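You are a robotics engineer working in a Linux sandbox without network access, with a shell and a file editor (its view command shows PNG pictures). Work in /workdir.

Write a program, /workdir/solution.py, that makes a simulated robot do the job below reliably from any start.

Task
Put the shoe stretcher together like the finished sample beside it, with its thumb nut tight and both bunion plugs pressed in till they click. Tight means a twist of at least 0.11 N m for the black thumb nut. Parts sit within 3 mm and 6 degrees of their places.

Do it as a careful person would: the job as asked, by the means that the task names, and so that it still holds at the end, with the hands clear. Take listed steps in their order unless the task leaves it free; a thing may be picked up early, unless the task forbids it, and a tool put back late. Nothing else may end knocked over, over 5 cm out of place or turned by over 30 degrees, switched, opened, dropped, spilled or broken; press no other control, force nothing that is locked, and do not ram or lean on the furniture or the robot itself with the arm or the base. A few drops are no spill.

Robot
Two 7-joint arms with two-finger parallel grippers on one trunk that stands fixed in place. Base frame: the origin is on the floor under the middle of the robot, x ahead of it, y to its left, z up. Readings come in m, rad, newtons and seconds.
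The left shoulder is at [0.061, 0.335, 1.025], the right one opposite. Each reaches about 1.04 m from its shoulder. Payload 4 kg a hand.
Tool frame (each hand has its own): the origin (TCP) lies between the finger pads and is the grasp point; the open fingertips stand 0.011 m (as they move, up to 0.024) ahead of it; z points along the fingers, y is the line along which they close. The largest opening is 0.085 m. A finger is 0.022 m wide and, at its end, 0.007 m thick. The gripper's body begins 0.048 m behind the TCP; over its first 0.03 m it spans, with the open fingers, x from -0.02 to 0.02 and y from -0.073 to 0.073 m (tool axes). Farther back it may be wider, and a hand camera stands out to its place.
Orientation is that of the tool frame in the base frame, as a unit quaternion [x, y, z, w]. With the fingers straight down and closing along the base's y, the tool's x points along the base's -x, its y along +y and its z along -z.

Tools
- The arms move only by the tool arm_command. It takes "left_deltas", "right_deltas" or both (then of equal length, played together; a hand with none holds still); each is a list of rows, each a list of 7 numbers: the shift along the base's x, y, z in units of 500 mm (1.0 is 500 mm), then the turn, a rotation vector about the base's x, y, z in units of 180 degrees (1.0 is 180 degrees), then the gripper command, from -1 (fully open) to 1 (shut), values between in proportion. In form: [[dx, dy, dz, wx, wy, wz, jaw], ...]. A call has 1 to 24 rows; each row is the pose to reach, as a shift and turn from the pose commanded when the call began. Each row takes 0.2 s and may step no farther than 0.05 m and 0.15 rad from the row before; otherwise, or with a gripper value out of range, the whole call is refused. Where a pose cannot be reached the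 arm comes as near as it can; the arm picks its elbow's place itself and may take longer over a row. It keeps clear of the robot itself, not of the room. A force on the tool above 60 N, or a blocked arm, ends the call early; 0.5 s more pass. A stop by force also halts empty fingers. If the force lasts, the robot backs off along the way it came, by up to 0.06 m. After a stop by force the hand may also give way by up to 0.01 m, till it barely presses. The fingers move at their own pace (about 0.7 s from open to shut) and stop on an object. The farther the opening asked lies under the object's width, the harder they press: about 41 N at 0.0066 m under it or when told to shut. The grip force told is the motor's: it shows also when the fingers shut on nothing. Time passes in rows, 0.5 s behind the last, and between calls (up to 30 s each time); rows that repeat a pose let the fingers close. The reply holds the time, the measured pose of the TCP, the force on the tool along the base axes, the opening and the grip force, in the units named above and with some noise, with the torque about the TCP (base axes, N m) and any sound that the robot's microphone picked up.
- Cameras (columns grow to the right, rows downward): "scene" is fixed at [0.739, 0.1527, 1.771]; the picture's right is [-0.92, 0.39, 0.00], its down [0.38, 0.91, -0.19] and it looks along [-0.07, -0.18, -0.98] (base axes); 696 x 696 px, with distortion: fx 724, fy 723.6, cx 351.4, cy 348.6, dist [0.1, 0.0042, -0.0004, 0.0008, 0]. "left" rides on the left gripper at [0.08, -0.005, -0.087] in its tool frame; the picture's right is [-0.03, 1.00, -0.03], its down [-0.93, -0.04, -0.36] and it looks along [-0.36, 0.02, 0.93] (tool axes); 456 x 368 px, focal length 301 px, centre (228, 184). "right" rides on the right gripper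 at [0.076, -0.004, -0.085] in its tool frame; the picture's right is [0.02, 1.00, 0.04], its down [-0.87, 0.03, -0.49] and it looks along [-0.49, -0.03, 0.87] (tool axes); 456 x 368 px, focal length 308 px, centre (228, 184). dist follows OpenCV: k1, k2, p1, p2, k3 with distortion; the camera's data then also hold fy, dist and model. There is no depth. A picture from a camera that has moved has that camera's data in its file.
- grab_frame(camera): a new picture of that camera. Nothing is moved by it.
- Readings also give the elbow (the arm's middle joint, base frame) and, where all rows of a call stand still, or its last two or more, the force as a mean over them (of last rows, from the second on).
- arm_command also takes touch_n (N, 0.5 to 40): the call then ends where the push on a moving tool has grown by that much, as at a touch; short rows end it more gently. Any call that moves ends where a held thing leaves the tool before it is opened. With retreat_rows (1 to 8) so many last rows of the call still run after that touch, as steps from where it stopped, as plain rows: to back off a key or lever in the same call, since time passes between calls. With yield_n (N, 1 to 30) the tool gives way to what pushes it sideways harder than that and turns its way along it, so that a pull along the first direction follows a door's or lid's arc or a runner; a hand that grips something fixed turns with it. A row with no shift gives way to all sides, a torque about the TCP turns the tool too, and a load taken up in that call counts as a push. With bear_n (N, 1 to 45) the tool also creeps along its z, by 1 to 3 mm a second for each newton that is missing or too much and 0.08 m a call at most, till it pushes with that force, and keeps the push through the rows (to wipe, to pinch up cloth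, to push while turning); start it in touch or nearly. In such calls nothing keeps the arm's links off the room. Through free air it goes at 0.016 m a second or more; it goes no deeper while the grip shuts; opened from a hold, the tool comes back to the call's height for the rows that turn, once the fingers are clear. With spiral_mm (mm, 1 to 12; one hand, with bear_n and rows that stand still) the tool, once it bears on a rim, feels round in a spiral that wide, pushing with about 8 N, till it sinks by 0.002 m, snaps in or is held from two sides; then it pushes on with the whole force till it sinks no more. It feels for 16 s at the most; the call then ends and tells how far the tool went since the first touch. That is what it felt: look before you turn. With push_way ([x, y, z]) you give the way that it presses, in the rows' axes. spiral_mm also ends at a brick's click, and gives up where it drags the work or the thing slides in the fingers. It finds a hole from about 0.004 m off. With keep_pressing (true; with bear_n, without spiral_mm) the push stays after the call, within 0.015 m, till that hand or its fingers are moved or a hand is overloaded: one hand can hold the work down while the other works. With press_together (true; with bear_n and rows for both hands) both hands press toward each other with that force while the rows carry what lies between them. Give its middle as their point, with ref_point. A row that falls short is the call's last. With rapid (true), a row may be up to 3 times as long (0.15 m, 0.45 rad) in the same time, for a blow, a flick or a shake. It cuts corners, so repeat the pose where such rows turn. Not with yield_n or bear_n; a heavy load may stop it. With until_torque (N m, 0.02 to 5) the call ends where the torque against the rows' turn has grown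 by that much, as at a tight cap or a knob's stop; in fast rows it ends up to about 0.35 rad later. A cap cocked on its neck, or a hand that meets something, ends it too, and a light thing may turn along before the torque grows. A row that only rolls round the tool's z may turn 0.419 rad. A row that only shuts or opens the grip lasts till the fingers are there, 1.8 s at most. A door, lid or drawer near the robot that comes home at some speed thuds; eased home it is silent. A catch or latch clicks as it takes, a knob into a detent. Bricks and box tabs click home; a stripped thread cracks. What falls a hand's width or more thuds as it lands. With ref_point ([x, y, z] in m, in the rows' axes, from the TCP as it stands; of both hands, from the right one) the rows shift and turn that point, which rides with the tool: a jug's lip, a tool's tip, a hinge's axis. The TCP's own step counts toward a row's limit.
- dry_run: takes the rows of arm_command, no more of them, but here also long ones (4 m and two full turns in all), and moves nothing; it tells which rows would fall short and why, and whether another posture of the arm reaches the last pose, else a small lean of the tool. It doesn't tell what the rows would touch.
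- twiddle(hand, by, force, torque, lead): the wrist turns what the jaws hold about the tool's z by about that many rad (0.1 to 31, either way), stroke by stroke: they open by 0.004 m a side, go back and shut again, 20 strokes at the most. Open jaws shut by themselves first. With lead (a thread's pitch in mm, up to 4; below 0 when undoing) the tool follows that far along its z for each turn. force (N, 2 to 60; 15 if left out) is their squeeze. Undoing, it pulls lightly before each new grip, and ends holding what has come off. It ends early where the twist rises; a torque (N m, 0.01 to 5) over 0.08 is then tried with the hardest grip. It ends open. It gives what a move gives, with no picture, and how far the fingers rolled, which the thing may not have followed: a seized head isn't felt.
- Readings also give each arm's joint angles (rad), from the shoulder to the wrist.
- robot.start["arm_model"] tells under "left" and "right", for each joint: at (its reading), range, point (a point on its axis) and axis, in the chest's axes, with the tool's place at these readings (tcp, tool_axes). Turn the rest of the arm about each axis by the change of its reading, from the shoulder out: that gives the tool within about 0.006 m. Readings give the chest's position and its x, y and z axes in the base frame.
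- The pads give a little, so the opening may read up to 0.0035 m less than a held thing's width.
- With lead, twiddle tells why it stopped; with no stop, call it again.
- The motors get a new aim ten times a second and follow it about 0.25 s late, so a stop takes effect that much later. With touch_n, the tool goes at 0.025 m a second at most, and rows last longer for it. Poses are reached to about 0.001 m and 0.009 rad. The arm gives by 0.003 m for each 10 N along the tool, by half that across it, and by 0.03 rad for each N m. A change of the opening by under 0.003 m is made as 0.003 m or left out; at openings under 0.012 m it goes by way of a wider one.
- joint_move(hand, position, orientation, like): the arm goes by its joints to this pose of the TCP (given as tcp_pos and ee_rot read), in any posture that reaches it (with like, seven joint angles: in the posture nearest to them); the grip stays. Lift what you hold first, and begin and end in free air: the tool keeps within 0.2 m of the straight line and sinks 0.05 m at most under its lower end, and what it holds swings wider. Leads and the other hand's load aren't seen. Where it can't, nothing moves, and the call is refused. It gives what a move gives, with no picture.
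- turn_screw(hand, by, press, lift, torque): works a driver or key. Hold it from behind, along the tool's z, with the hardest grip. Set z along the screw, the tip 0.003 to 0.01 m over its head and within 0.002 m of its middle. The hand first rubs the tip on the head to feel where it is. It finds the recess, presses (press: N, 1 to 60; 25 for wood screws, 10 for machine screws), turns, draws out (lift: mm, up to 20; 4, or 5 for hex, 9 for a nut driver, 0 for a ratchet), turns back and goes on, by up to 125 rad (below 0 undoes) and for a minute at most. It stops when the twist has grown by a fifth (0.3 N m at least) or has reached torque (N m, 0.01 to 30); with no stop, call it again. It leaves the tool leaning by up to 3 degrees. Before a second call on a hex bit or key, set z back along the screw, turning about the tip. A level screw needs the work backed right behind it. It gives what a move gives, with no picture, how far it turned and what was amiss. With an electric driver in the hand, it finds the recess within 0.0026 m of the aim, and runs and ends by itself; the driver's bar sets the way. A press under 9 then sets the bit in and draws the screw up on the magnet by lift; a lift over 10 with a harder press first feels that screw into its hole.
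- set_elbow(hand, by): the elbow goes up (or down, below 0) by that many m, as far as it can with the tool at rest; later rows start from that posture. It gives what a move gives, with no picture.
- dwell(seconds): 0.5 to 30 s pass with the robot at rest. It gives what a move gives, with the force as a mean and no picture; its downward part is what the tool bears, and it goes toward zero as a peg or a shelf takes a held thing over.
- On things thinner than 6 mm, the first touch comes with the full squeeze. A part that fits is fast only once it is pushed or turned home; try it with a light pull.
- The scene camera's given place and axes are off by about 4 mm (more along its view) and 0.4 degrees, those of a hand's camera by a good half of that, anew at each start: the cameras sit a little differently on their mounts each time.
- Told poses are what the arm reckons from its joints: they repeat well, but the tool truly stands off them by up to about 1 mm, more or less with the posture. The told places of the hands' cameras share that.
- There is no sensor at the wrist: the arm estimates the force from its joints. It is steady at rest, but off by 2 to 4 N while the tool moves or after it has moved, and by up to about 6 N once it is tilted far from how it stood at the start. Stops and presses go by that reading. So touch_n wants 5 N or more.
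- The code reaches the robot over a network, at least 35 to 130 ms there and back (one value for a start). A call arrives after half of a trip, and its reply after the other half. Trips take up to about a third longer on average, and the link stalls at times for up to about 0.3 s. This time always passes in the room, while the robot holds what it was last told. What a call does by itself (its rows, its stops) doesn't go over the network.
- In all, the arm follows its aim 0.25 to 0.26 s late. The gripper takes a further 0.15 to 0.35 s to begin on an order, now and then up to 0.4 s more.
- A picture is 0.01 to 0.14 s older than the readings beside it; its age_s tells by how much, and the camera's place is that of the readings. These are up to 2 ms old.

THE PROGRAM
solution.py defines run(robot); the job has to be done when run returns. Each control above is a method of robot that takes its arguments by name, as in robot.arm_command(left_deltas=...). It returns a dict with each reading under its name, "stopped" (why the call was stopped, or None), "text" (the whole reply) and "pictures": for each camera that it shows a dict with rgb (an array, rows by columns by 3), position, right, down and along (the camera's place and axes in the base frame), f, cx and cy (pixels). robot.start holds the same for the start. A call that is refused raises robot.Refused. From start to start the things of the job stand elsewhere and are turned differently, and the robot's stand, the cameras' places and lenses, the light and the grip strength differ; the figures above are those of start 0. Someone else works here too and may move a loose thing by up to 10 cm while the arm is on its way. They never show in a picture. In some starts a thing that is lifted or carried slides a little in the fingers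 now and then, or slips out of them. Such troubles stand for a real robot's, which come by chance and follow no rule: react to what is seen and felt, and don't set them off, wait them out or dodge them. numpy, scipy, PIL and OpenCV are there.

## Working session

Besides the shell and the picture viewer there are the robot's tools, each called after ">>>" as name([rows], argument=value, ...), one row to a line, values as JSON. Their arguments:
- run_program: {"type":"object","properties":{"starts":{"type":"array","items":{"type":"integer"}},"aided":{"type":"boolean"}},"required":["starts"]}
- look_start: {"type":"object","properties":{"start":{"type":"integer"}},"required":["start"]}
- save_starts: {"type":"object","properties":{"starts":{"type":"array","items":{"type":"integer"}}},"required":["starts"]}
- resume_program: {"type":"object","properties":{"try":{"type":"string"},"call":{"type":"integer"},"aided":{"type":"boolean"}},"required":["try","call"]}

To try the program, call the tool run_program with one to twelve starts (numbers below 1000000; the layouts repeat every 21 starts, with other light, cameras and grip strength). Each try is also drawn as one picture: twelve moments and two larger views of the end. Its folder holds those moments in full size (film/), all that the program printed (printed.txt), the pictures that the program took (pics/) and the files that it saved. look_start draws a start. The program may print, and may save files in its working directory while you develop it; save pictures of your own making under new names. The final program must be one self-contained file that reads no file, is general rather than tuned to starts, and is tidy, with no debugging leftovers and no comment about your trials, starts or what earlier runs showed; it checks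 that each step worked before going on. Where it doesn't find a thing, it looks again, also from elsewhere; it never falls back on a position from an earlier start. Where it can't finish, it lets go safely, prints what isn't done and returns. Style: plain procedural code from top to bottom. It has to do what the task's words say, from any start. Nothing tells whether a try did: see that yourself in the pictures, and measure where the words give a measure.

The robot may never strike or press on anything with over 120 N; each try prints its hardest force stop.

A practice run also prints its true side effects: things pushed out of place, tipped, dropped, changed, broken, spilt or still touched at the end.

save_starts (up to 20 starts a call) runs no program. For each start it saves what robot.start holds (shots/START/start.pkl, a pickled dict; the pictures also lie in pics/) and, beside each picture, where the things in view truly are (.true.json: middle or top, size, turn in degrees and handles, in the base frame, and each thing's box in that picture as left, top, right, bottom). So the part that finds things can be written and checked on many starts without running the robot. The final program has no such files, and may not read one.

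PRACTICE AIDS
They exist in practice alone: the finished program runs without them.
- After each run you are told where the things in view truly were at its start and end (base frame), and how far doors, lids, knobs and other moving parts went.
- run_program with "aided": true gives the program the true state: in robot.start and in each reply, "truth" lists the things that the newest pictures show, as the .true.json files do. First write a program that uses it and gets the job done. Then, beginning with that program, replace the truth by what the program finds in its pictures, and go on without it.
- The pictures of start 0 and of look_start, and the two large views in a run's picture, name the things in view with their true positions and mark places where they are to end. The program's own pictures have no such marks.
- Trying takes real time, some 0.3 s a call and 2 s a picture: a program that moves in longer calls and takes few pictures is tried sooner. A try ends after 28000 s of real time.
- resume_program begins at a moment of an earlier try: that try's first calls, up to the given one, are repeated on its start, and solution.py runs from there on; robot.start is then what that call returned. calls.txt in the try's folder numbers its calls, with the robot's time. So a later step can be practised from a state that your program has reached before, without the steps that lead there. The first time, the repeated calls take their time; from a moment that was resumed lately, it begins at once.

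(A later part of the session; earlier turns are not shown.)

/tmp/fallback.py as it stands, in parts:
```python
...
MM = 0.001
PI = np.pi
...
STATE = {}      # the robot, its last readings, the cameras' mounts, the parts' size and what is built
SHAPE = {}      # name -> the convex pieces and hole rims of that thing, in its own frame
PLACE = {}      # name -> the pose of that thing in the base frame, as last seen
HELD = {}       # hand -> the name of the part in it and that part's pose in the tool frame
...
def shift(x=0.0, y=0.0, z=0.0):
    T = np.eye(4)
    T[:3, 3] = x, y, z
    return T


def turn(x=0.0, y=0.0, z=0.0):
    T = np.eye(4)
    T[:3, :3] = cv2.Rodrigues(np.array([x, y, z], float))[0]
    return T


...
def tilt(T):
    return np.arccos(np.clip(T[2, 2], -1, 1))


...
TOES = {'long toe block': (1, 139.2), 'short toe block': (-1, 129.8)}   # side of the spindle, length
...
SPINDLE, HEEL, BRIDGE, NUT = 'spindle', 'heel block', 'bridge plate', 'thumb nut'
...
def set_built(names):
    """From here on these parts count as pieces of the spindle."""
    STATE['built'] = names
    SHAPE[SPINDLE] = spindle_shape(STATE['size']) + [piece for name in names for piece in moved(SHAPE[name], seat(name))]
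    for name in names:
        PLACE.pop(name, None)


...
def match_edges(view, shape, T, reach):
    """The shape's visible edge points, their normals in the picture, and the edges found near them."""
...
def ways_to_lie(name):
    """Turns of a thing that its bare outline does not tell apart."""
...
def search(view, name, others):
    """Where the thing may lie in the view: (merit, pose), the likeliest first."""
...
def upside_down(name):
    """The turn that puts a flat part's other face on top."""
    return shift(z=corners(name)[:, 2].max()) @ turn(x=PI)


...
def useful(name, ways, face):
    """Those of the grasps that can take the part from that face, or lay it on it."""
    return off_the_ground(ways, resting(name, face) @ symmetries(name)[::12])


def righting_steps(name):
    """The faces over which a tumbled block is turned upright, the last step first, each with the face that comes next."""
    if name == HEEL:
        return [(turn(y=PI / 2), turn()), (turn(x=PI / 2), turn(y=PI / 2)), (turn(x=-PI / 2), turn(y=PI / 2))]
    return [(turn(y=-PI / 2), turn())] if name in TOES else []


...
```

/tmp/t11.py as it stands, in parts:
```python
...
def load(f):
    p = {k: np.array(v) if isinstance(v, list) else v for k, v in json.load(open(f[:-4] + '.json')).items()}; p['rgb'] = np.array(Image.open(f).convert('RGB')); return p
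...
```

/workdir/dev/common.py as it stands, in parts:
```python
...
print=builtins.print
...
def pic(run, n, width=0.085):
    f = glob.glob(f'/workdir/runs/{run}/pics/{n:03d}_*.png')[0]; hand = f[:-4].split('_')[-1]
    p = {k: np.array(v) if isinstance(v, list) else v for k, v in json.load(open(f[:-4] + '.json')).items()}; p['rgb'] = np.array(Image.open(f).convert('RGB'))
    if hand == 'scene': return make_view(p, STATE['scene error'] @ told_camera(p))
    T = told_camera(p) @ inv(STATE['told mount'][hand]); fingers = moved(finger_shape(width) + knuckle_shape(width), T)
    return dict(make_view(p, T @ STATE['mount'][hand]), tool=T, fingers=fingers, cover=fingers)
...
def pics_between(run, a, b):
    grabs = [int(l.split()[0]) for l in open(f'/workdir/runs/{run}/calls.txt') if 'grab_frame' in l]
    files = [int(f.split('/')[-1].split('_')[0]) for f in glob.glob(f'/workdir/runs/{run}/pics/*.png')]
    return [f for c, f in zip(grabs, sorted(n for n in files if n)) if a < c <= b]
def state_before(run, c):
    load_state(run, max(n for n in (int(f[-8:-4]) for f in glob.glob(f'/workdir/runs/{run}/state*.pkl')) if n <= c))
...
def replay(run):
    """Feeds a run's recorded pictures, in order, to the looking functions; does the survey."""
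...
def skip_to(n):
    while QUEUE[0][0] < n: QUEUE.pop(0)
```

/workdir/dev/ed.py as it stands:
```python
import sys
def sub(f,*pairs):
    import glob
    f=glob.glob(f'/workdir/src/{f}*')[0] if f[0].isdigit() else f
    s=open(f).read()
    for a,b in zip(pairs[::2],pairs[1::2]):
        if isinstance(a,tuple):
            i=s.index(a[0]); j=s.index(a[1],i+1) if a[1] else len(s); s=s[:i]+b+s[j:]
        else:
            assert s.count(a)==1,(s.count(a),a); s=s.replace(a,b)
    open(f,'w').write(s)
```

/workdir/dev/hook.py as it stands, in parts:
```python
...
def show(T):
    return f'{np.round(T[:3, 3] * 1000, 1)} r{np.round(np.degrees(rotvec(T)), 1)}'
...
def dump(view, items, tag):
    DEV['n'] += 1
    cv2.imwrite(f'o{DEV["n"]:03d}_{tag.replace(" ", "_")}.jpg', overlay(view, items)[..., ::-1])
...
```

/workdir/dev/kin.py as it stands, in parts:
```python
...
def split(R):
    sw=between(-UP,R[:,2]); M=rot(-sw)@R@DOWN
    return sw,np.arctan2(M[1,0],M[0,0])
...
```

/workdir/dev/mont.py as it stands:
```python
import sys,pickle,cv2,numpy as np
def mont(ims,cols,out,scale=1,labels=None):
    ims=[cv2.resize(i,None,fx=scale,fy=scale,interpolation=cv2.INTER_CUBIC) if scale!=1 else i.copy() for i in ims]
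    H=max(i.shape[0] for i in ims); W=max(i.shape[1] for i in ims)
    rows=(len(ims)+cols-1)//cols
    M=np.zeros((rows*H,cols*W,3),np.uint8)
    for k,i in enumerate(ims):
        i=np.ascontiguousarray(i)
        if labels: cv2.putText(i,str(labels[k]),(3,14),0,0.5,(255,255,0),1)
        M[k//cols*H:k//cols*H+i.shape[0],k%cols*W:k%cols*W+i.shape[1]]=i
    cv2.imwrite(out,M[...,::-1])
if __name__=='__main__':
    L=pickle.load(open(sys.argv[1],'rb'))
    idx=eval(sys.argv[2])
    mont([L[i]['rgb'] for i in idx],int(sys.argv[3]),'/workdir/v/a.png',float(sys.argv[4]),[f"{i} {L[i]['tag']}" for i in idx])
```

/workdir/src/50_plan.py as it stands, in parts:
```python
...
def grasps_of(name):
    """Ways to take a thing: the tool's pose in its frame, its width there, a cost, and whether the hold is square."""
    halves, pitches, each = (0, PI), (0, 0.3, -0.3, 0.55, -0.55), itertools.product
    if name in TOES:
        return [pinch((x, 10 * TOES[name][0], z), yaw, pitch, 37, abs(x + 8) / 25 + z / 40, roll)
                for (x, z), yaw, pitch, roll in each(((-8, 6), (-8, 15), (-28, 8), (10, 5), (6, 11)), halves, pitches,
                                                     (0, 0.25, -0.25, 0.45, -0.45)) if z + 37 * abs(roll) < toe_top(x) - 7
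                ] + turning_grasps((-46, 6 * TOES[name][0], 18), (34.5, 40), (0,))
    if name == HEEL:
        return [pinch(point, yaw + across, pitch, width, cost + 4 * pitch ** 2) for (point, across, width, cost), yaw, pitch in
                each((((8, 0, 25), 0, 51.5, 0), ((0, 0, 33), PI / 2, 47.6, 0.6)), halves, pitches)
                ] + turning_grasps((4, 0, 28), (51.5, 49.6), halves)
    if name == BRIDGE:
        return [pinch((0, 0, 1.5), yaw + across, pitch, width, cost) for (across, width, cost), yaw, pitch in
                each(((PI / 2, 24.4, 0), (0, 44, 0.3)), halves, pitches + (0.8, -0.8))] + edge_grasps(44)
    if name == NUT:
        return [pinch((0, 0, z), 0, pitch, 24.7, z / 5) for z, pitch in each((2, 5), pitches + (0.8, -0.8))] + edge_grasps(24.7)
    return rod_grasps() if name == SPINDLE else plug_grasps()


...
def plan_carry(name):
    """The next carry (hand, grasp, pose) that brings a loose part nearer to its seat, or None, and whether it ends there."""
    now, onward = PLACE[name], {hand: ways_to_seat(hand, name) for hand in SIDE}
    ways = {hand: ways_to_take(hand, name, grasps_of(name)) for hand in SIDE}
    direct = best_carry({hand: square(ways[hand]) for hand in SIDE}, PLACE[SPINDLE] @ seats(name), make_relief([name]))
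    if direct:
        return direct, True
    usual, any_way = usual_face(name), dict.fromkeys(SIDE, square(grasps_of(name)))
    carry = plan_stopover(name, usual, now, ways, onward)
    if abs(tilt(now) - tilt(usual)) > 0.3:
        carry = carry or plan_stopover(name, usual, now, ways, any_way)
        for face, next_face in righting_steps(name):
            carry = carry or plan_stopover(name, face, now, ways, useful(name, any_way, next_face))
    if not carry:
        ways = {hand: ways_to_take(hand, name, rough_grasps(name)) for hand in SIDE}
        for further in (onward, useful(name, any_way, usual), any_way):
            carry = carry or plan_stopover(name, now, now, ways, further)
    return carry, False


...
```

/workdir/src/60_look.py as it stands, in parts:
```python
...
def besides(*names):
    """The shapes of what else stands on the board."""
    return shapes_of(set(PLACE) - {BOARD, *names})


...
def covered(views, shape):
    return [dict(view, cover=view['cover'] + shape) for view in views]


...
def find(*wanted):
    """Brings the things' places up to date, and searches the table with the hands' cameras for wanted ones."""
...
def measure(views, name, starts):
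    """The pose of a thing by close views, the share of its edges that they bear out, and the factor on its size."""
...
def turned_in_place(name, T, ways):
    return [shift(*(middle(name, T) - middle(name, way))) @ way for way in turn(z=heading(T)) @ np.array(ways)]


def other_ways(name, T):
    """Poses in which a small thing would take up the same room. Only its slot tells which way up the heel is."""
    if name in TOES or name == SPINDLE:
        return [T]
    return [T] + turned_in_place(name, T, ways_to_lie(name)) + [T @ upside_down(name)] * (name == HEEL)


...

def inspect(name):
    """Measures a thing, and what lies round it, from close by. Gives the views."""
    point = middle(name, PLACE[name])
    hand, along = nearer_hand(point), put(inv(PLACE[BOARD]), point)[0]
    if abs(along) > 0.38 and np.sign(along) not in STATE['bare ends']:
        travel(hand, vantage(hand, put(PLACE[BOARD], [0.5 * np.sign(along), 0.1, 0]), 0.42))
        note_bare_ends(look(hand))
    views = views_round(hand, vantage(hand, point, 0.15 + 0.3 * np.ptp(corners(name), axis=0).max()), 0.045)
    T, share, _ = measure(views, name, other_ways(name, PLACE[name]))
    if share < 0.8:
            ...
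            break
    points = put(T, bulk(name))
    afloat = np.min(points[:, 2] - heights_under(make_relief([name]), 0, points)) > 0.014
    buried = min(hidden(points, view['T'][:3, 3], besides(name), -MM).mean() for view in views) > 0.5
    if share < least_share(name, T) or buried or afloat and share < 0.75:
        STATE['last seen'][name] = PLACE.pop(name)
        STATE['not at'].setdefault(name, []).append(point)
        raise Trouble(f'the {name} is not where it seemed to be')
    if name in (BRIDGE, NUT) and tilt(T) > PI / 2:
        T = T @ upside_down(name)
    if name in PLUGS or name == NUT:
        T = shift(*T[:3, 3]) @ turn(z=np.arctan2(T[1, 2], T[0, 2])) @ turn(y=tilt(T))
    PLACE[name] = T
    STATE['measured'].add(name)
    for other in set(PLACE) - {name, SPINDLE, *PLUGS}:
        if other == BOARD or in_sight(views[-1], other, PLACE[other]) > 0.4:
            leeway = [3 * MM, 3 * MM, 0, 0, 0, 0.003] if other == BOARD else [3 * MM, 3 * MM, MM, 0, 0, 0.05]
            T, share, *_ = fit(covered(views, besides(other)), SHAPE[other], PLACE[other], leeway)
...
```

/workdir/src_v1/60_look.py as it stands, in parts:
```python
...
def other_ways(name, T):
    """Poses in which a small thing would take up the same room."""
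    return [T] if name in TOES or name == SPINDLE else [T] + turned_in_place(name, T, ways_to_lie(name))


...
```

View /workdir/v/a.png

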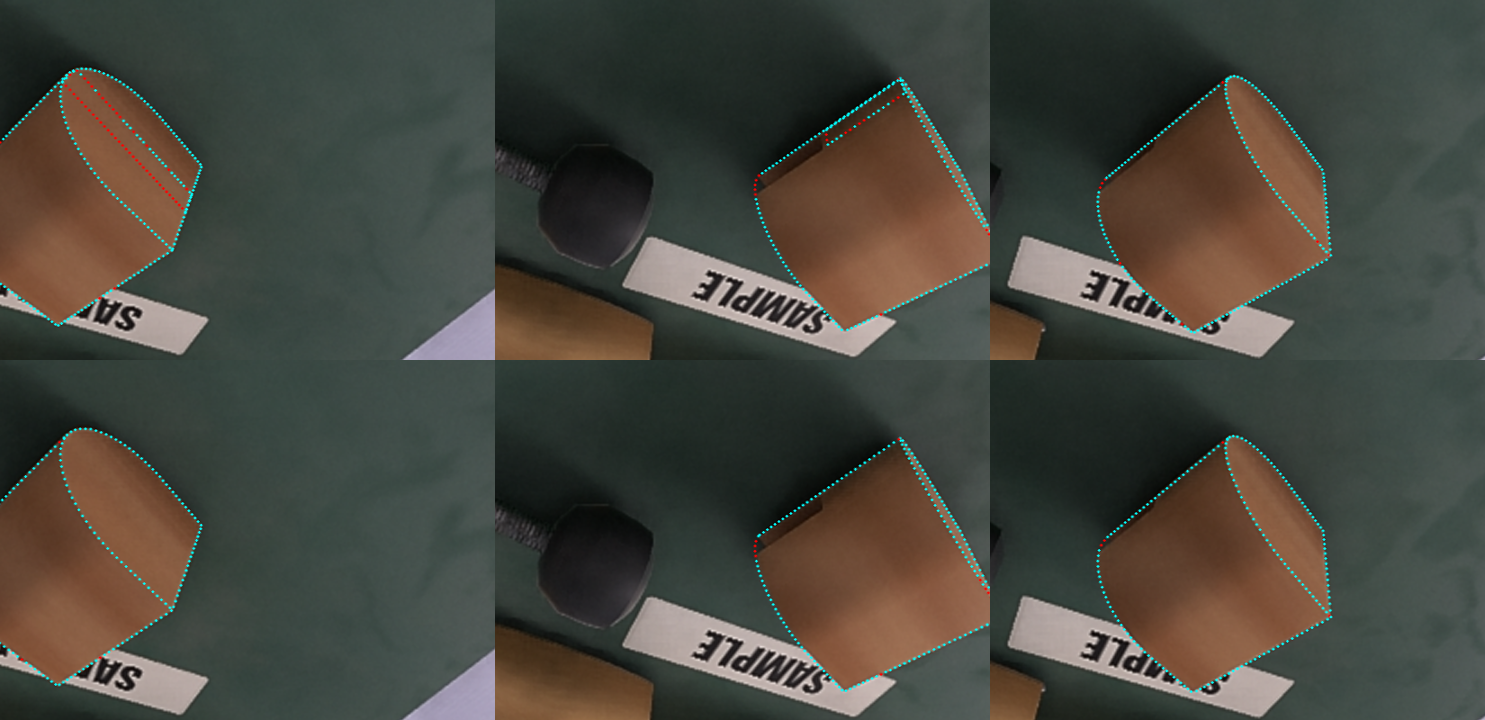

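```bash
cd /workdir && cat dev/trace.py; ls -d runs/*/dev.txt | wc -l; grep -n "inspect.*heel" -A3 runs/056_start760003/dev.txt | cut -c1-220 | head -20; cat dev/mkres.py
```

```text
# ================= tracing
import traceback
DEV.update(depth=0, fits=[], t0=time.time())
def brief(a):
    if isinstance(a, np.ndarray) and a.shape == (4, 4): return show(a)
    if isinstance(a, (str, bool, np.bool_, int)) or a is None: return str(a)
    if isinstance(a, (float, np.floating)): return f'{a:.4g}'
    if isinstance(a, tuple): return '(' + ', '.join(brief(x) for x in a[:4]) + ')'
    if isinstance(a, dict) and 'width' in a: return f"G<{show(a['T'])} c{a['cost']:.1f} o{a.get('opening', 0) * 1000:.0f}>"
    return '.'
_fit = fit
def fit(views, shape, start, *a, **k):
    r = _fit(views, shape, start, *a, **k); DEV['fits'].append((views, shape, start, r)); del DEV['fits'][:-400]
    return r
def truth_note(name, T):
    try:
        Ts = [truth_pose(name, DEV['truth'], k) for k in range(sum('plug' in t['name'] for t in DEV['truth']) if name in PLUGS else 1)]
        X = min(Ts, key=lambda X: apart(X, T)); return ' vs truth ' + str(np.round((middle(name, T) - middle(name, X)) * 1000, 1))
    except Exception: return ''
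def traced(fn, quiet=False):
    f = globals()[fn]
    def g(*a, **k):
        head = ' ' * DEV['depth'] + f'{fn}({", ".join(x for x in map(brief, a) if x != ".")})'
        if not quiet: print(f'{head} #{DEV["calls"]} t={STATE.get("readings", {}).get("clock")} real={time.time() - DEV["t0"]:.0f}')
        DEV['depth'] += 1; DEV['fits'] = []; before = dict(PLACE); held = dict(HELD)
        if fn in ('fit_part', 'tighten_nut'):
            pickle.dump(({k: v for k, v in STATE.items() if k not in ('robot', 'readings')}, PLACE, HELD), open(f'state{DEV["calls"]:04d}.pkl', 'wb'))
        r = 'RAISED'
        try:
            r = f(*a, **k); return r
        finally:
            DEV['depth'] -= 1; fits = DEV['fits']; note = ''
            if fn in ('measure', 'off_seat', 'check_hold', 'sight_spindle', 'take') and fits:
                if fn == 'off_seat': fits = fits[-4:] if a[0] != BRIDGE else fits[-12:]
                views, shape, start, (T, share, gr, _) = fits[0] if fn == 'take' else max(fits, key=lambda x: x[3][3])
                if fn == 'check_hold': views, shape, start, (_, share, gr, _) = fits[0]; T = views[0]['tool'] @ HELD[a[0]][1]
                note = f' share {share:.2f} moved {show(inv(start) @ T)}' + truth_note(SPINDLE if fn == 'sight_spindle' else HELD[a[0]][0] if fn == 'check_hold' else [x for x in a if isinstance(x, str)][-1], T)
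                DEV['n'] += 1; note += f' o{DEV["n"]:03d}'
                cv2.imwrite(f'o{DEV["n"]:03d}_{fn}.jpg', np.hstack([overlay(v, [(shape, T)]) for v in (views if fn in ('off_seat',) else views[-1:])])[..., ::-1], [1, 80])
            if fn in ('find', 'forget_moved', 'note_missing'):
                note = ''.join(f' -{n}' for n in before if n not in PLACE) + ''.join(f' +{n} {np.round(PLACE[n][:2, 3] * 1000)}' for n in PLACE if n not in before and fn != 'find')
            if note or r is not None: print(f'{head if quiet else " " * DEV["depth"] + fn} -> {brief(r)}{note}')
    globals()[fn] = g
for fn in 'size_up fit_part tighten_nut inspect take put_on lay_down slide_spindle press_home straighten off_seat clear_hands'.split(): traced(fn)
for fn in 'measure check_hold sight_spindle forget_moved note_missing plan_slide plan_stopover press try_twist'.split(): traced(fn, True)
_lower = lower
def lower(hand, goal, force):
    f0 = reading(hand, 'ft_force'); r = _lower(hand, goal, force)
    print(' ' * DEV['depth'] + f'lower {force}N -> {r} left {np.round((tool(hand) - goal)[:3, 3] * 1000, 1)} dF {np.round(reading(hand, "ft_force") - f0, 1)} #{DEV["calls"]}')
    return r
_aim = aim
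def aim(hand, *a):
    g = _aim(hand, *a); print('   miss', np.round(PLACE[SPINDLE][:3, :3].T @ ((tool(hand) - g) @ HELD[hand][1])[:3, 3] / MM, 1)); return g
_follow = follow
def follow(hand, poses):
    try: return _follow(hand, poses)
    except Trouble:
        print('  FOLLOW', hand, 'at', show(tool(hand)), np.round(posture(hand, tool(hand)), 2), 'goal', show(poses[-1]), np.round(posture(hand, poses[-1]), 2), reading(hand, 'joint angles')); raise
def call(control, **a):
    r = _call(control, **a); DEV['calls'] += 1
    if r.get('truth'): DEV['truth'] = r['truth']
    if control in ('twiddle', 'joint_move') or 'heard' in r['text'] or (r.get('stopped') and 'touch_n' not in a):
        h = a.get('hand') or ('left' if 'left_deltas' in a else 'right')
        print(f'   #{DEV["calls"]} {control} {h} {show(tool(h))} F{reading(h, "ft_force")} M{reading(h, "ft_torque")} q{reading(h, "joint angles")}', [l[:150] for l in r['text'].split('\n') if not l.startswith(('left', 'right', 'chest', 'clock'))])
    if control == 'arm_command':
        d = a.get('right_deltas') or a.get('left_deltas')
        if len(d) in (2, 3) and min(abs(d[-1][5] * PI + .03), abs(d[-1][5] * PI + .06)) < .0005: print('   stroke', reading('right', 'ft_torque')[2], reading('left', 'ft_force'))
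    return r
_run = run
def run(robot):
    try: _run(robot)
    except Exception: print(traceback.format_exc())
    print('END calls', DEV['calls'], 'clock', STATE['readings']['clock'], 'real', round(time.time() - DEV['t0']))
    lines = open('dev.txt').read().split('\n')
    builtins.print('\n'.join(l[:110] for l in lines if l.startswith(('Not done', 'The shoe', 'END', 'Traceback')) or l.split(':')[0] in ['survey', 'tightening', 'check of the heel', *SEAT]))
149
96: inspect(heel block) #212 t=351.9 real=536
97-  measure(heel block) -> ([587.1 401.2 733.6] r[-0.  -0.  93.5], 0.8235, 1) share 0.82 moved [-0.2  0.1 -1.6] r[-0.1 -0.1 -0.1] o042
98-  measure(heel block) -> ([587.1 401.2 733.6] r[-0.  -0.  93.5], 0.8234, 1) share 0.83 moved [-0.1 -2.6  0. ] r[-0.1 -0.1  0. ] o043
99- inspect -> .
import sys,base64
run,n,extra,steps=sys.argv[1:5]
b=base64.b64encode(open(f'/workdir/runs/{run}/state{int(n):04d}.pkl','rb').read()).decode()
open('/tmp/res2.py','w').write(f'''
import base64
def _run(robot):
    S, P, H = pickle.loads(base64.b64decode("{b}"))
    STATE.update(S); STATE.update(robot=robot, readings=dict(robot.start)); PLACE.clear(); HELD.clear()
    make_shapes(S['size']); PLACE.update(P); set_built(S['built'] + {extra})
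    STATE['measured'].discard(SPINDLE)
    print([do_step(s) for s in {steps}]); clear_hands()
''')
```

```bash
cd /workdir && python3 - <<'E'
exec(open('dev/ed.py').read())
sub('60','''    """Poses in which a small thing would take up the same room. Only its slot tells which way up the heel is."""
    if name in TOES or name == SPINDLE:
        return [T]
    return [T] + turned_in_place(name, T, ways_to_lie(name)) + [T @ upside_down(name)] * (name == HEEL)
''','''    """Poses in which a small thing would take up the same room."""
    return [T] if name in TOES or name == SPINDLE else [T] + turned_in_place(name, T, ways_to_lie(name))
''')
E
cat > /tmp/t2.py <<'E'
exec(open('dev/common.py').read())
def parse(l):
    m=re.search(r'\(\[(.*?)\] r\[(.*?)\], ([\d.]+)',l)
    return shift(*np.array(m[1].split(),float)*MM)@turn(*np.radians(np.array(m[2].split(),float))), float(m[3])
cases=[]
for f in sorted(glob.glob('runs/*/dev.txt')):
    run=f.split('/')[1]
    if int(run[:3])<22 or not glob.glob(f'runs/{run}/pics/*.png'): continue
    L=open(f).read().split('\n')
    if not any('size_up' in l for l in L[:5]): continue
    for i,l in enumerate(L):
        m=re.search(r'inspect\(heel block\) #(\d+)',l)
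        if m:
            c=int(m[1]); last=None
            for k in L[i+1:i+14]:
                if 'measure(heel' in k: last=k
                elif 'inspect ->' in k: cases.append((run,c,)+parse(last)); break
                elif '#' in k and 'joint_move' not in k: break
pickle.dump(cases,open('/tmp/heelcases.pkl','wb'))
print(len(cases), sum(tilt(c[2])>.3 for c in cases))
E
python3 /tmp/t2.py
cat > /tmp/t3.py <<'E'
exec(open('dev/common.py').read())
cases=pickle.load(open('/tmp/heelcases.pkl','rb'))
def stats(views,T):
    ms=[m for m in (match_edges(v,SHAPE[HEEL],T,1.5) for v in views) if m]
    s=np.concatenate([c*(np.abs(o)<1.5) for _,_,o,c in ms])
    return np.array([len(s), s.sum(), (s>0.8).sum()])
ims=[]
for run,c,T,share in cases:
    try:
        state_before(run,c)
        ns=pics_between(run,c,c+25)[:3]
        views=[pic(run,n) for n in ns]
        a,b=stats(views,T),stats(views,T@upside_down(HEEL))
    except Exception as e:
        continue
    d=a-b
    print(run,c,f'tilt {np.degrees(tilt(T)):.0f} share {share:.2f} {a[1]/a[0]:.2f} dN {d[0]:.0f} mean {d[1]/d[0]:.2f} strong {d[2]/d[0]:.2f} | {d[1]-.7*d[0]:.0f} {d[2]-.4*d[0]:.0f}')
E
python3 /tmp/t3.py > /tmp/t3.txt; grep -v "tilt 0 " /tmp/t3.txt; grep "tilt 0 " /tmp/t3.txt | sort -k16 -n | head -12;  grep -c "tilt 0 " /tmp/t3.txt
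```

```text
177 18
032_start300010 308 tilt 15 share 0.90 0.94 dN -237 mean 0.19 strong 0.09 | 122 74
035_start511005 204 tilt 90 share 0.92 0.90 dN 3 mean 19.64 strong 27.33 | 57 81
035_start511005 237 tilt 90 share 0.85 0.91 dN 95 mean 1.57 strong 1.66 | 83 120
035_start511006 165 tilt 90 share 0.89 0.90 dN -113 mean -0.02 strong -0.32 | 82 81
035_start511006 200 tilt 90 share 0.89 0.90 dN -102 mean -0.05 strong -0.44 | 77 86
035_start511006 234 tilt 90 share 0.81 0.84 dN -151 mean 0.17 strong 0.04 | 80 54
049_start750002 205 tilt 136 share 0.22 0.25 dN 460 mean 0.21 strong 0.07 | -225 -150
054_start900027 361 tilt 57 share 0.92 0.92 dN 4 mean -0.21 strong 0.75 | -4 1
054_start900027 406 tilt 90 share 0.88 0.87 dN 4 mean 6.76 strong 7.50 | 24 28
054_start900027 454 tilt 90 share 0.93 0.94 dN -123 mean 0.52 strong 0.44 | 22 -5
054_start900027 502 tilt 90 share 0.94 0.94 dN -128 mean 0.53 strong 0.45 | 22 -6
054_start900027 551 tilt 90 share 0.90 0.93 dN -136 mean 0.56 strong 0.48 | 19 -11
054_start900027 599 tilt 90 share 0.87 0.87 dN -140 mean 0.53 strong 0.45 | 24 -7
054_start900027 644 tilt 90 share 0.91 0.91 dN -142 mean 0.59 strong 0.46 | 16 -9
054_start900027 692 tilt 90 share 0.88 0.90 dN -161 mean 0.55 strong 0.48 | 25 -14
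054_start900027 740 tilt 90 share 0.87 0.89 dN -165 mean 0.52 strong 0.48 | 29 -13
054_start900027 788 tilt 90 share 0.87 0.89 dN -169 mean 0.58 strong 0.51 | 20 -18
054_start900027 842 tilt 90 share 0.92 0.93 dN -258 mean 0.47 strong 0.41 | 59 -4
056_start760002 173 tilt 40 share 0.47 0.42 dN -1 mean 2.30 strong 3.00 | -2 -3
054_start900028 159 tilt 0 share 0.93 0.93 dN -445 mean 0.47 strong 0.45 | 104 -21
045_start730012 257 tilt 0 share 0.93 0.93 dN -271 mean 0.48 strong 0.46 | 60 -17
046_start740002 333 tilt 0 share 0.87 0.93 dN -440 mean 0.44 strong 0.44 | 115 -17
031_start300016 118 tilt 0 share 0.97 0.97 dN -408 mean 0.47 strong 0.44 | 94 -16
056_start900028 164 tilt 0 share 0.89 0.94 dN -444 mean 0.45 strong 0.44 | 111 -16
026_start52 118 tilt 0 share 0.93 0.94 dN -398 mean 0.46 strong 0.43 | 97 -14
024_start10 162 tilt 0 share 0.93 0.96 dN -387 mean 0.50 strong 0.43 | 77 -12
026_start49 123 tilt 0 share 0.96 0.96 dN -376 mean 0.50 strong 0.43 | 74 -11
046_start740011 164 tilt 0 share 0.89 0.92 dN -447 mean 0.44 strong 0.43 | 116 -11
032_start300013 129 tilt 0 share 0.85 0.94 dN -437 mean 0.44 strong 0.42 | 112 -10
041_start620008 275 tilt 0 share 0.96 0.96 dN -409 mean 0.45 strong 0.43 | 100 -10
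046_start740005 170 tilt 0 share 0.90 0.94 dN -403 mean 0.43 strong 0.42 | 107 -10
158
```

```bash
cd /workdir && grep "tilt 0 " /tmp/t3.txt | sort -k15 -n | head -3; python3 - <<'E'
exec(open('dev/ed.py').read())
sub('60','''def inspect(name):
''','''def right_way_up(views, T):
    """That pose of the heel or the same turned over, whichever suits the slot. Faint edges, like the wood's grain, count against."""
    def support(pose):
        matches = filter(None, (match_edges(view, SHAPE[HEEL], pose, 1.5) for view in covered(views, besides(HEEL))))
        return sum(np.sum(clarity * (np.abs(offset) < 1.5) - 0.75) for _, _, offset, clarity in matches)
    return max(T, T @ upside_down(HEEL), key=support)


def inspect(name):
''','''    if name in (BRIDGE, NUT) and tilt(T) > PI / 2:
''','''    if name == HEEL:
        T = right_way_up(views, T)
    if name in (BRIDGE, NUT) and tilt(T) > PI / 2:
''')
E
cat > /tmp/t1.py <<'E'
exec(open('dev/common.py').read())
run='058_start770008'
replay(run)
set_built(list(TOES))
for first,close in ((306,321),(352,366),(410,423)):
    skip_to(first)
    STATE['tumbled'].add(HEEL); PLACE.pop(HEEL,None)
    find()
    skip_to(close)
    views=inspect(HEEL)
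    T=PLACE[HEEL]
    print(LAST, show(T), 'z axis', T[:3,2].round(2))
pickle.dump(({k: v for k, v in STATE.items() if k not in ('robot', 'readings')}, PLACE, HELD), open(f'runs/{run}/state0369.pkl', 'wb'))
E
python3 /tmp/t1.py; sed -n 360,372p runs/058_start770008/calls.txt; python3 dev/mkres.py 058_start770008 369 "[]" "[HEEL]"; ./mk.sh dev/hook.py dev/trace.py /tmp/res2.py
```

```text
045_start730012 257 tilt 0 share 0.93 0.93 dN -271 mean 0.48 strong 0.46 | 60 -17
046_start740009 257 tilt 0 share 0.89 0.93 dN -244 mean 0.45 strong 0.41 | 62 -3
056_start900071 246 tilt 0 share 0.94 0.96 dN -260 mean 0.46 strong 0.43 | 63 -7
327 [767.8 118.1 751. ] r[-74.2 -55.1  39.9] z axis [-0.88  0.47  0.  ]
373 [666.3 139.5 751.3] r[-85.6  42.3 -57.7] z axis [ 0.89  0.45 -0.  ]
429 [703.7  -3.1 775.1] r[  8.4 179.8  -0. ] z axis [ 0. -0. -1.]
360 592.7 s arm_command
361 598.2 s arm_command
362 599.5 s arm_command
363 600.5 s arm_command
364 602.9 s arm_command
365 604.9 s arm_command
366 606.9 s arm_command
367 608.2 s arm_command
368 613.5 s arm_command
369 618.3 s arm_command
370 618.4 s grab_frame
371 620.3 s arm_command
372 623.9 s arm_command
```

>>> resume_program(try="058_start770008", call=369)

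```text
start 770008: the program ran to its end; ended at 1119 s after 315 calls; force stops 0; side effects: none; picture: runs/060_start770008/film.png
truly, at the start (base frame, m): stretcher spindle middle [0.746, -0.082, 0.758], turned -105.0 degrees; long toe block middle [0.762, -0.333, 0.746], turned 61.0 degrees; short toe block middle [0.663, -0.312, 0.746], turned -82.0 degrees; brass bridge plate middle [0.643, 0.095, 0.731], turned 176.0 degrees; heel block middle [0.695, 0.202, 0.751], turned 44.0 degrees; black thumb nut middle [0.709, 0.054, 0.733], turned -84.0 degrees; white bunion plug middle [0.652, -0.069, 0.734], turned 151.0 degrees; white bunion plug middle [0.657, -0.189, 0.734], turned -132.0 degrees; stretcher work board middle [0.752, -0.061, 0.725], turned -95.0 degrees; finished sample stretcher middle [0.887, 0.119, 0.759], turned -95.0 degrees
truly, at the end (base frame, m): stretcher spindle middle [0.748, -0.083, 0.758], turned -105.0 degrees; long toe block middle [0.743, -0.196, 0.75], turned -105.0 degrees; short toe block middle [0.697, -0.18, 0.75], turned -105.0 degrees; brass bridge plate middle [0.643, 0.095, 0.731], turned 176.0 degrees; heel block middle [0.763, -0.024, 0.751], turned -105.0 degrees; black thumb nut middle [0.641, 0.037, 0.733], turned -32.0 degrees; white bunion plug middle [0.646, -0.071, 0.734], turned -167.0 degrees; white bunion plug middle [0.656, -0.196, 0.734], turned -95.0 degrees
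truly, parts that move: white left trainer tongue turns from 0 (shut) to 150 (open) degrees: 132 at the start, 132 to 132 on the way, 132 at the end
END calls 315 clock 1119.2 real 1032
```

```bash
cd /workdir; grep -E "inspect\(|take\(|lay_down\(|put_on\(|plan_stop|measure\(heel|place|True\]" runs/060_start770008/dev.txt | cut -c1-170
```

```text
 inspect(spindle) #1 t=618.3 real=527
 inspect(heel block) #10 t=628.5 real=540
  measure(heel block) -> ([703.6  -2.9 775. ] r[  8.3 179.5  -0.2], 0.8756, 1) share 0.88 moved [ 0.7 -0.   0.1] r[ 0.1 -0.3 -0. ] o004
  measure(heel block) -> ([703.6  -2.9 775. ] r[  8.3 179.5  -0.2], 0.8768, 1) share 0.88 moved [-0.  -0.  -2.5] r[ 0. -0.  0.] o005
 plan_stopover(heel block, [703.6  -2.9 775. ] r[  8.3 179.5  -0.2], [703.6  -2.9 775. ] r[  8.3 179.5  -0.2]) -> (right, G<[-0.1 -9.8 10.3] r[-26.8  27.2  87.1] c6.6 o65
 take(right, heel block, G<[-0.1 -9.8 10.3] r[-26.8  27.2  87.1] c6.6 o65>) #19 t=641.3 real=554
 lay_down(right, [702.9  -2.4 775.4] r[ 16.3 179.   -0.2]) #38 t=671.5 real=582
 inspect(spindle) #46 t=686.1 real=600
 inspect(heel block) #56 t=698.2 real=615
  measure(heel block) -> ([703.9  -2.4 775.3] r[ 16.9 179.1  -0.3], 0.8598, 1) share 0.86 moved [ 0.3 -0.1 -0.5] r[-0.1  0.1  0.1] o010
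  measure(heel block) -> ([703.9  -2.4 775.3] r[ 16.9 179.1  -0.3], 0.8639, 1) share 0.86 moved [ 0. -0.  0.] r[-0.  -0.  -5.6] o011
 plan_stopover(heel block, [703.9  -2.4 775.3] r[ 16.9 179.1  -0.3], [703.9  -2.4 775.3] r[ 16.9 179.1  -0.3]) -> (right, G<[-0.  -9.8 10.3] r[-26.9  27.2  87.1] c6.6 o65
 take(right, heel block, G<[-0.  -9.8 10.3] r[-26.9  27.2  87.1] c6.6 o65>) #65 t=710.9 real=628
 lay_down(right, [704.1  -3.6 775.3] r[ 24.8 178.1  -0.3]) #84 t=741.0 real=655
 inspect(spindle) #91 t=754.7 real=668
 inspect(heel block) #101 t=766.6 real=681
  measure(heel block) -> ([704.6  -2.6 775.2] r[ 25.3 177.9  -0.3], 0.8479, 1) share 0.85 moved [ 0.6 -0.1  0.2] r[ 0.  -0.3  0.2] o016
  measure(heel block) -> ([704.6  -2.6 775.2] r[ 25.3 177.9  -0.3], 0.8488, 1) share 0.85 moved [-0.  0. -0.] r[-14.3   0.    0. ] o017
 plan_stopover(heel block, [704.6  -2.6 775.2] r[ 25.3 177.9  -0.3], [704.6  -2.6 775.2] r[ 25.3 177.9  -0.3]) -> (right, G<[-0.1 -9.8 10.3] r[-26.8  27.3  87.1] c6.8 o65
 take(right, heel block, G<[-0.1 -9.8 10.3] r[-26.8  27.3  87.1] c6.8 o65>) #110 t=778.9 real=694
 lay_down(right, [700.7  -5.4 775.4] r[117.1 136.5  -0.5]) #126 t=805.9 real=716
 inspect(spindle) #134 t=824.5 real=737
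 inspect(heel block) #144 t=836.3 real=753
  measure(heel block) -> ([700.6  -5.6 775.3] r[-117.3 -136.5    0. ], 0.9078, 1) share 0.91 moved [ 0.2 -0.5 -0.6] r[-0.   0.4  0. ] o022
  measure(heel block) -> ([700.6  -5.6 775.3] r[-117.3 -136.5    0. ], 0.9096, 1) share 0.91 moved [ 0. -0. -0.] r[-0.  -0.  -5.6] o023
 plan_stopover(heel block, [0. 0. 0.] r[ 0. 90.  0.], [700.6  -5.6 775.3] r[-117.3 -136.5    0. ]) -> (right, G<[-3.3 -0.  14.4] r[-0.  45.8  0. ] c2.2 o69>, [710.9  98.3
 take(right, heel block, G<[-3.3 -0.  14.4] r[-0.  45.8  0. ] c2.2 o69>) #153 t=848.6 real=765
 lay_down(right, [710.9  98.3 749.6] r[-65.5  71.6  65.5]) #173 t=879.0 real=791
 inspect(spindle) #184 t=906.6 real=819
 inspect(heel block) #194 t=918.4 real=834
  measure(heel block) -> ([712.3  97.1 750.2] r[-65.5  71.6  65.1], 0.8982, 1) share 0.90 moved [ 0.  -1.8 -1.3] r[ 0.3  0.  -0.3] o028
  measure(heel block) -> ([712.3  97.1 750.2] r[-65.5  71.6  65.1], 0.9029, 1) share 0.90 moved [ 0.  -0.2 -2.5] r[-0.  0. -0.] o029
 plan_stopover(heel block, [0. 0. 0.] r[0. 0. 0.], [712.3  97.1 750.2] r[-65.5  71.6  65.1]) -> (left, G<[-3.3  0.  41.1] r[165.8  -0.   70.1] c2.1 o69>, [712.   97.1 726
 take(left, heel block, G<[-3.3  0.  41.1] r[165.8  -0.   70.1] c2.1 o69>) #204 t=936.7 real=851
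 lay_down(left, [712.   97.1 726.1] r[ -0.   -0.  -95.2]) #226 t=973.1 real=882
 inspect(spindle) #235 t=992.7 real=904
 inspect(heel block) #244 t=1002.9 real=918
  measure(heel block) -> ([712.8  97.8 726.5] r[ -0.   -0.  -95.1], 0.9186, 1) share 0.92 moved [-0.  0.  0.] r[-0. -0.  0.] o034
  measure(heel block) -> ([712.8  97.8 726.5] r[ -0.   -0.  -95.1], 0.9186, 1) share 0.92 moved [-0.  0.  0.] r[-0. -0.  0.] o035
 take(left, heel block, G<[ 0.   0.8 55.3] r[-118.  -118.   -17.8] c1.3 o65>) #255 t=1023.2 real=936
 put_on(left, G<[ 0.   0.8 55.3] r[-118.  -118.   -17.8] c1.3 o65>, [-122.6    0.    -0. ] r[ 0. -0. -0.]) #274 t=1053.1 real=964
The heel block is in its place.
[True]
```

```bash
cd /workdir && python3 - <<'E'
exec(open('dev/ed.py').read())
sub('50','''        for further in (onward, useful(name, any_way, usual), any_way):
''','''        faces = [usual] + [face for face, _ in righting_steps(name)]
        for further in (onward, *(useful(name, any_way, face) for face in faces), any_way):
''')
E
cat dev/mc.py; ls runs/060_start770008/*.pkl
```

```text
exec(open('/workdir/dev/common.py').read())
runs=sorted(f.split('/')[-1] for f in glob.glob('/workdir/runs/03[01]_*'))
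def displace(name,rng):
    relief=make_relief([name])
    for _ in range(200):
        a=rng.uniform(0,2*PI); d=rng.uniform(0.03,0.1); m=middle(name,PLACE[name])
        T=shift(d*np.cos(a),d*np.sin(a))@shift(*m)@turn(z=rng.uniform(-0.3,0.3))@shift(*-m)@PLACE[name]
        if name in PLUGS or tilt(T)>0.1:
            T=shift(*middle(name,T)[:2],0)@turn(z=rng.uniform(0,6.3))@resting(name,usual_face(name))
        T=shift(z=ground(middle(name,T))-put(T,corners(name))[:,2].min())@T
        pts=np.vstack([np.linspace(a,b,int(norm(b-a)/(3*MM))+2) for p in SHAPE[name] for a,b in zip(p['a'],p['b'])])
        pts=put(T,pts)
        if not on_board(middle(name,T)[None],0.02 if name==SPINDLE or name in BLOCKS else -0.03): continue
        if heights_under(np.array([cv2.dilate(relief[0],np.ones((7,7)))]),0,pts).max()<ground(middle(name,T))+1.5*MM:
            PLACE[name]=T; return True
LOG=[]; CUR={}
def take(hand,name,grasp): CUR['n']=name; CUR['T']=PLACE.pop(name); HELD.clear(); HELD[hand]=name,np.eye(4); CUR['sq']=grasp['square']
def lay_down(hand,pose): PLACE[CUR['n']]=pose; HELD.clear(); LOG.append('U' if CUR['n']==SPINDLE else 'A' if CUR['n']!=CUR['step'] else 'L' if CUR['sq'] else 'R')
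def put_on(*a): set_built(STATE['built']+[CUR['n']]); HELD.clear(); LOG.append('.')
def play(hand,poses,**k): PLACE[SPINDLE]=poses[-1]; LOG.append('S')
def let_go(h): HELD.clear()
def move(*a): pass
def tool(h): return CUR['T']
def inspect(name):
    T=PLACE[name]
    if name in PLUGS or name == NUT: PLACE[name] = shift(*T[:3, 3]) @ turn(z=np.arctan2(T[1, 2], T[0, 2])) @ turn(y=tilt(T))
def sim_step(name,log):
    CUR['step']=name; LOG.clear()
    try:
        for it in range(8):
            bring(name)
            if name in STATE['built']: return None
        return 'loop'
    except Trouble as e: return str(e)
    finally: log+=LOG
def outline(name,T): return put(T,np.vstack([np.linspace(a,b,int(norm(b-a)/(3*MM))+2) for p in SHAPE[name] for a,b in zip(p['a'],p['b'])]))
def drop(name,rng):
    """Somewhere on the way to the seat, and on till it touches something."""
    relief=make_relief([name]); a,b=middle(name,PLACE[name]),(PLACE[SPINDLE]@seat(name))[:3,3]
    for _ in range(400):
        p=b+rng.normal(0,0.035,3) if seed>=10000 else a+rng.uniform()*(b-a)+rng.normal(0,0.02,3); d=turn(z=rng.uniform(0,6.3))[:3,0]
        face=usual_face(name) if rng.uniform()<0.75 or name not in BLOCKS else turn(x=PI/2*(TOES[name][0] if name in TOES else 1))
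        yaw=heading(PLACE[name])+rng.normal(0,0.4) if rng.uniform()<0.5 else rng.uniform(0,6.3); last=None
        for k in range(20):
            T=shift(*(p+k*MM*d)[:2],ground(p))@turn(z=yaw)@resting(name,face); pts=outline(name,T)
            if np.max(heights_under(relief,0,pts)-pts[:,2])>1.2*MM: break
            last=T
        if last is not None and k<19: PLACE[name]=last; return True
def setup(seed):
    rng=np.random.default_rng(seed); run=runs[seed%len(runs)]; load_state(run); STATE['bare ends']|={-1}
    seen={};taken=set()
    for l in open(f'/workdir/runs/{run}/dev.txt'):
        m=re.match(r'\s*measure\(([a-z ]+)\) -> \(\[(.*?)\] r\[(.*?)\]',l)
        if m and m[1] not in taken and m[1] in (NUT,BRIDGE,HEEL,*PLUGS): seen[m[1]]=shift(*np.array(m[2].split(),float)*MM)@turn(*np.radians(np.array(m[3].split(),float)))
        m=re.match(r'\s*take\(\w+, ([a-z ]+)',l)
        if m: taken.add(m[1])
    for k,T in seen.items():
        if apart(T,PLACE.get(k,T))<0.03: PLACE[k]=T
    if seed>=10000: return rng,run,[BRIDGE,NUT,*PLUGS][rng.integers(4)]
    return rng,run,[SPINDLE,SPINDLE,SPINDLE,*SEAT,'long toe block','short toe block'][rng.integers(12)]
if sys.argv[0].endswith('mc.py'):
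  for seed in eval(sys.argv[1]):
    rng,run,thing=setup(seed); log=[]; t=time.time(); res=None
    if not set(SEAT)<=set(PLACE): continue
    for name in SEAT:
        if thing==SPINDLE and not STATE['built']: displace(thing,rng)
        if name==thing: log.append('d'*bool(drop(name,rng)))
        res=sim_step(name,log)
        if res:
            os.makedirs(f'/workdir/runs/mc{seed}',exist_ok=True); pickle.dump((dict(STATE),dict(PLACE),{}),open(f'/workdir/runs/mc{seed}/state0000.pkl','wb')); break
    print(seed,run,thing,''.join(log),'FAIL '+name+' '+res if res else 'ok',round(time.time()-t),flush=True)
runs/060_start770008/state0000.pkl
runs/060_start770008/state0043.pkl
runs/060_start770008/state0088.pkl
runs/060_start770008/state0130.pkl
runs/060_start770008/state0180.pkl
runs/060_start770008/state0232.pkl
```

```bash
cd /workdir && cat src/10_base.py src/40_arm.py
```

```text
"""Puts a shoe stretcher together: toe blocks, heel, bridge plate, thumb nut and two bunion plugs."""
import functools
import itertools

import cv2
import numpy as np
from numpy.linalg import inv, norm
from scipy.interpolate import PchipInterpolator
from scipy.ndimage import maximum_filter1d
from scipy.spatial import ConvexHull
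from scipy.spatial.transform import Rotation

MM = 0.001
PI = np.pi
UP = np.array([0.0, 0.0, 1.0])
DOWN = np.diag([-1.0, 1.0, -1.0, 1.0])      # fingers straight down, camera toward the robot
SIDE = {'left': 1, 'right': -1}
UPPER_ARM, FOREARM, WRIST_TO_TCP = 0.4208, 0.3143, 0.3095
FULL_OPENING = 0.085
TIGHT = 0.11    # N m

STATE = {}      # the robot, its last readings, the cameras' mounts, the parts' size and what is built
SHAPE = {}      # name -> the convex pieces and hole rims of that thing, in its own frame
PLACE = {}      # name -> the pose of that thing in the base frame, as last seen
HELD = {}       # hand -> the name of the part in it and that part's pose in the tool frame


class Trouble(Exception):
    """A step did not work."""


# ---------------------------------------------------------------- poses (4 x 4 matrices)

def unit(v):
    return np.asarray(v, float) / (norm(v, axis=-1, keepdims=True) + 1e-12)


def wrap(angle):
    return (angle + PI) % (2 * PI) - PI


def shift(x=0.0, y=0.0, z=0.0):
    T = np.eye(4)
    T[:3, 3] = x, y, z
    return T


def turn(x=0.0, y=0.0, z=0.0):
    T = np.eye(4)
    T[:3, :3] = cv2.Rodrigues(np.array([x, y, z], float))[0]
    return T


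def at(T, point):
    """The pose T, moved to that point."""
    return shift(*(point - T[:3, 3])) @ T


def put(T, points):
    return np.asarray(points) @ T[:3, :3].T + T[:3, 3]


def rotvec(T):
    return Rotation.from_matrix(T[:3, :3]).as_rotvec()


def between(a, b):
    """The shortest turn from direction a to direction b, as a rotation vector."""
    c = np.array([a[1] * b[2] - a[2] * b[1], a[2] * b[0] - a[0] * b[2], a[0] * b[1] - a[1] * b[0]])
    return unit(c) * np.arctan2(norm(c), np.dot(a, b))


def heading(T):
    return np.arctan2(T[1, 0], T[0, 0])


def apart(A, B):
    return norm(A[:3, 3] - B[:3, 3])


def tilt(T):
    return np.arccos(np.clip(T[2, 2], -1, 1))


# ---------------------------------------------------------------- the arms

def call(control, **arguments):
    """Runs one of the robot's controls and keeps its readings."""
    robot = STATE['robot']
    try:
        reply = getattr(robot, control)(**arguments)
    except robot.Refused as refusal:
        raise Trouble(f'the robot refused {control}: {refusal}')
    STATE['readings'].update(reply)
    STATE['clicked'] |= 'heard: snap' in reply['text'] or 'heard: click' in reply['text']
    for hand in list(HELD):
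        if 'left the tool' in str(reply.get('stopped')) or reading(hand, 'gripper_width') < STATE['opening'][hand] + 2 * MM:
            name, hold = HELD.pop(hand)
            STATE['last seen'][name] = tool(hand) @ hold
            PLACE[name] = STATE['last seen'][name]
            if not over_seat(name):
                del PLACE[name]
            STATE['tumbled'].add(name)
            raise Trouble(f'the {name} has slipped out of the {hand} hand')
    return reply


def reading(hand, what):
    return np.array(STATE['readings'][f'{hand}_{what}'])


def tool(hand):
    T = shift(*reading(hand, 'tcp_pos'))
    T[:3, :3] = Rotation.from_quat(reading(hand, 'ee_rot')).as_matrix()
    return T


def shoulder(hand):
    return np.array([0.06, 0.33 * SIDE[hand], 1.025])


def posture(hand, T):
    """The arm's stretch and its wrist's bend and roll at tool poses, with the elbow up and outward."""
    x, y, z, tcp = (T[..., :3, k] for k in range(4))
    wrist = tcp - WRIST_TO_TCP * z - shoulder(hand)
    stretch, way = norm(wrist, axis=-1, keepdims=True), unit(wrist)
    along = np.minimum((UPPER_ARM ** 2 - FOREARM ** 2 + stretch ** 2) / (2 * stretch), UPPER_ARM)
    outward = 0.825 * unit(UP - way * way[..., 2:]) + 0.565 * SIDE[hand] * unit(np.cross(UP, way))
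    forearm = unit(wrist - along * way - np.sqrt(UPPER_ARM ** 2 - along ** 2) * outward)
    hinge = np.cross(z, forearm)
    return (stretch[..., 0], np.arctan2(norm(hinge, axis=-1), np.sum(forearm * z, -1)),
            SIDE[hand] * np.arctan2(np.sum(hinge * x, -1), np.sum(hinge * y, -1)))


def strain(hand, T, limit=1.0):
    """How near the arm is to its limits at tool poses; endless where it cannot reach them."""
    stretch, bend, roll = posture(hand, T)
    use = np.abs([(stretch - 0.53) / 0.184, (bend - 1.18) / 0.75, roll / 2.65])
    return np.where(use.max(0) < limit, np.sum(use ** 6, 0), np.inf)


def lean_and_yaw(T):
    lean = between(-UP, T[:3, 2])
    return lean, heading(turn(*-lean) @ T @ DOWN)


def play(hand, poses, **options):
    """One call of arm_command through these poses."""
    now = tool(hand)
    jaw = float(np.clip(1 - 2 * STATE['opening'][hand] / FULL_OPENING, -1, 1))
    rows = [np.r_[(T[:3, 3] - now[:3, 3]) / 0.5, rotvec(T @ inv(now)) / PI, jaw].tolist() for T in poses]
    return call('arm_command', **{hand + '_deltas': rows}, **options)


def line_to(hand, goal, step, split=1):
    """Poses on the straight line to the goal, turning the way round that the wrist allows."""
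    now = tool(hand)
    (lean, yaw), (end_lean, end_yaw) = lean_and_yaw(now), lean_and_yaw(goal)
    spin = wrap(end_yaw - yaw)
    if abs(spin) > 0.5:
        wanted = -SIDE[hand] * (posture(hand, goal)[2] - reading(hand, 'joint angles')[6])
        spin = wanted + wrap(spin - wanted)
    count = split * (int(max(apart(goal, now) / step, (abs(spin) + norm(end_lean - lean)) / 0.13)) + 1)
    return [shift(*(now[:3, 3] + t * (goal - now)[:3, 3])) @ turn(*(lean + t * (end_lean - lean)))
            @ turn(z=yaw + t * spin) @ DOWN for t in np.arange(1, count + 1) / count]


def follow(hand, poses):
    """Moves through free air; raises Trouble where the tool does not get there."""
    for first in range(0, max(len(poses) - 1, 1), 22):
        rows = poses[first:first + 23]
        reply = play(hand, rows + rows[-1:])
        if reply['stopped']:
            raise Trouble(f'the {hand} arm was stopped: {reply["stopped"]}')
        if apart(tool(hand), rows[-1]) > 0.012 or norm(rotvec(rows[-1] @ inv(tool(hand)))) > 0.06:
            raise Trouble(f'the {hand} arm fell short')


def move(hand, goal, step=0.03):
    follow(hand, line_to(hand, goal, step))


def lower(hand, goal, force):
    """Moves slowly to the goal or to a touch; tells whether it touched."""
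    rest = reading(hand, 'ft_force')[2]
    while True:
        poses = line_to(hand, goal, 4 * MM if apart(tool(hand), goal) > 0.04 else 2 * MM)
        stopped = play(hand, poses[:24], touch_n=force)['stopped']
        if stopped or len(poses) <= 24:
            return bool(stopped) or reading(hand, 'ft_force')[2] - rest > force


def settle(hand, goal):
    """Moves to a nearby pose and takes up what is left of the error."""
    for _ in range(4):
        move(hand, goal, 0.01)
        if apart(tool(hand), goal) < 0.3 * MM and norm(rotvec(goal @ inv(tool(hand)))) < 0.005:
            break


def grip(hand, opening):
    """Drives the fingers to that opening and gives the opening at which they came to rest."""
    STATE['opening'][hand] = opening
    for _ in range(4):
        before = reading(hand, 'gripper_width')
        play(hand, [tool(hand)] * 3)
        width = float(reading(hand, 'gripper_width'))
        if abs(width - opening) < 3.5 * MM or abs(width - before) < MM:
            break
    return width


def picture_at_rest(hand):
    """A picture is a little older than the place that it tells, so the hand first has to come to rest."""
    call('dwell', seconds=0.5)
    return call('grab_frame', camera=hand)['pictures'][hand]


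def calibrate(hand):
    """Finds where the hand's camera really sits, by the open fingers that it sees."""
    pictures = STATE['robot'].start['pictures'][hand], picture_at_rest(hand)
    told = inv(tool(hand)) @ told_camera(pictures[1])
    views, fingers = [make_view(picture, told) for picture in pictures], finger_shape(reading(hand, 'gripper_width'))
    starts = [shift(*point) for point in itertools.product(np.arange(-6, 7, 3) * MM, repeat=3)]
    error, share, _ = best_fit(views, fingers, starts, [3 * MM] * 3 + [0.003] * 3, (6, 4, 2, 1, 1), told)
    STATE['mount'][hand] = inv(error) @ told if share > 0.5 else told
    STATE['told mount'][hand] = told


def look(hand):
    """A new view from a hand's camera."""
    picture = picture_at_rest(hand)
    T = told_camera(picture) @ inv(STATE['told mount'][hand])
    width = reading(hand, 'gripper_width')
    fingers = moved(finger_shape(width) + knuckle_shape(width), T)
    load = moved(SHAPE[HELD[hand][0]], T @ HELD[hand][1]) if hand in HELD else []
    return dict(make_view(picture, T @ STATE['mount'][hand]), tool=T, fingers=fingers, cover=fingers + load)
```

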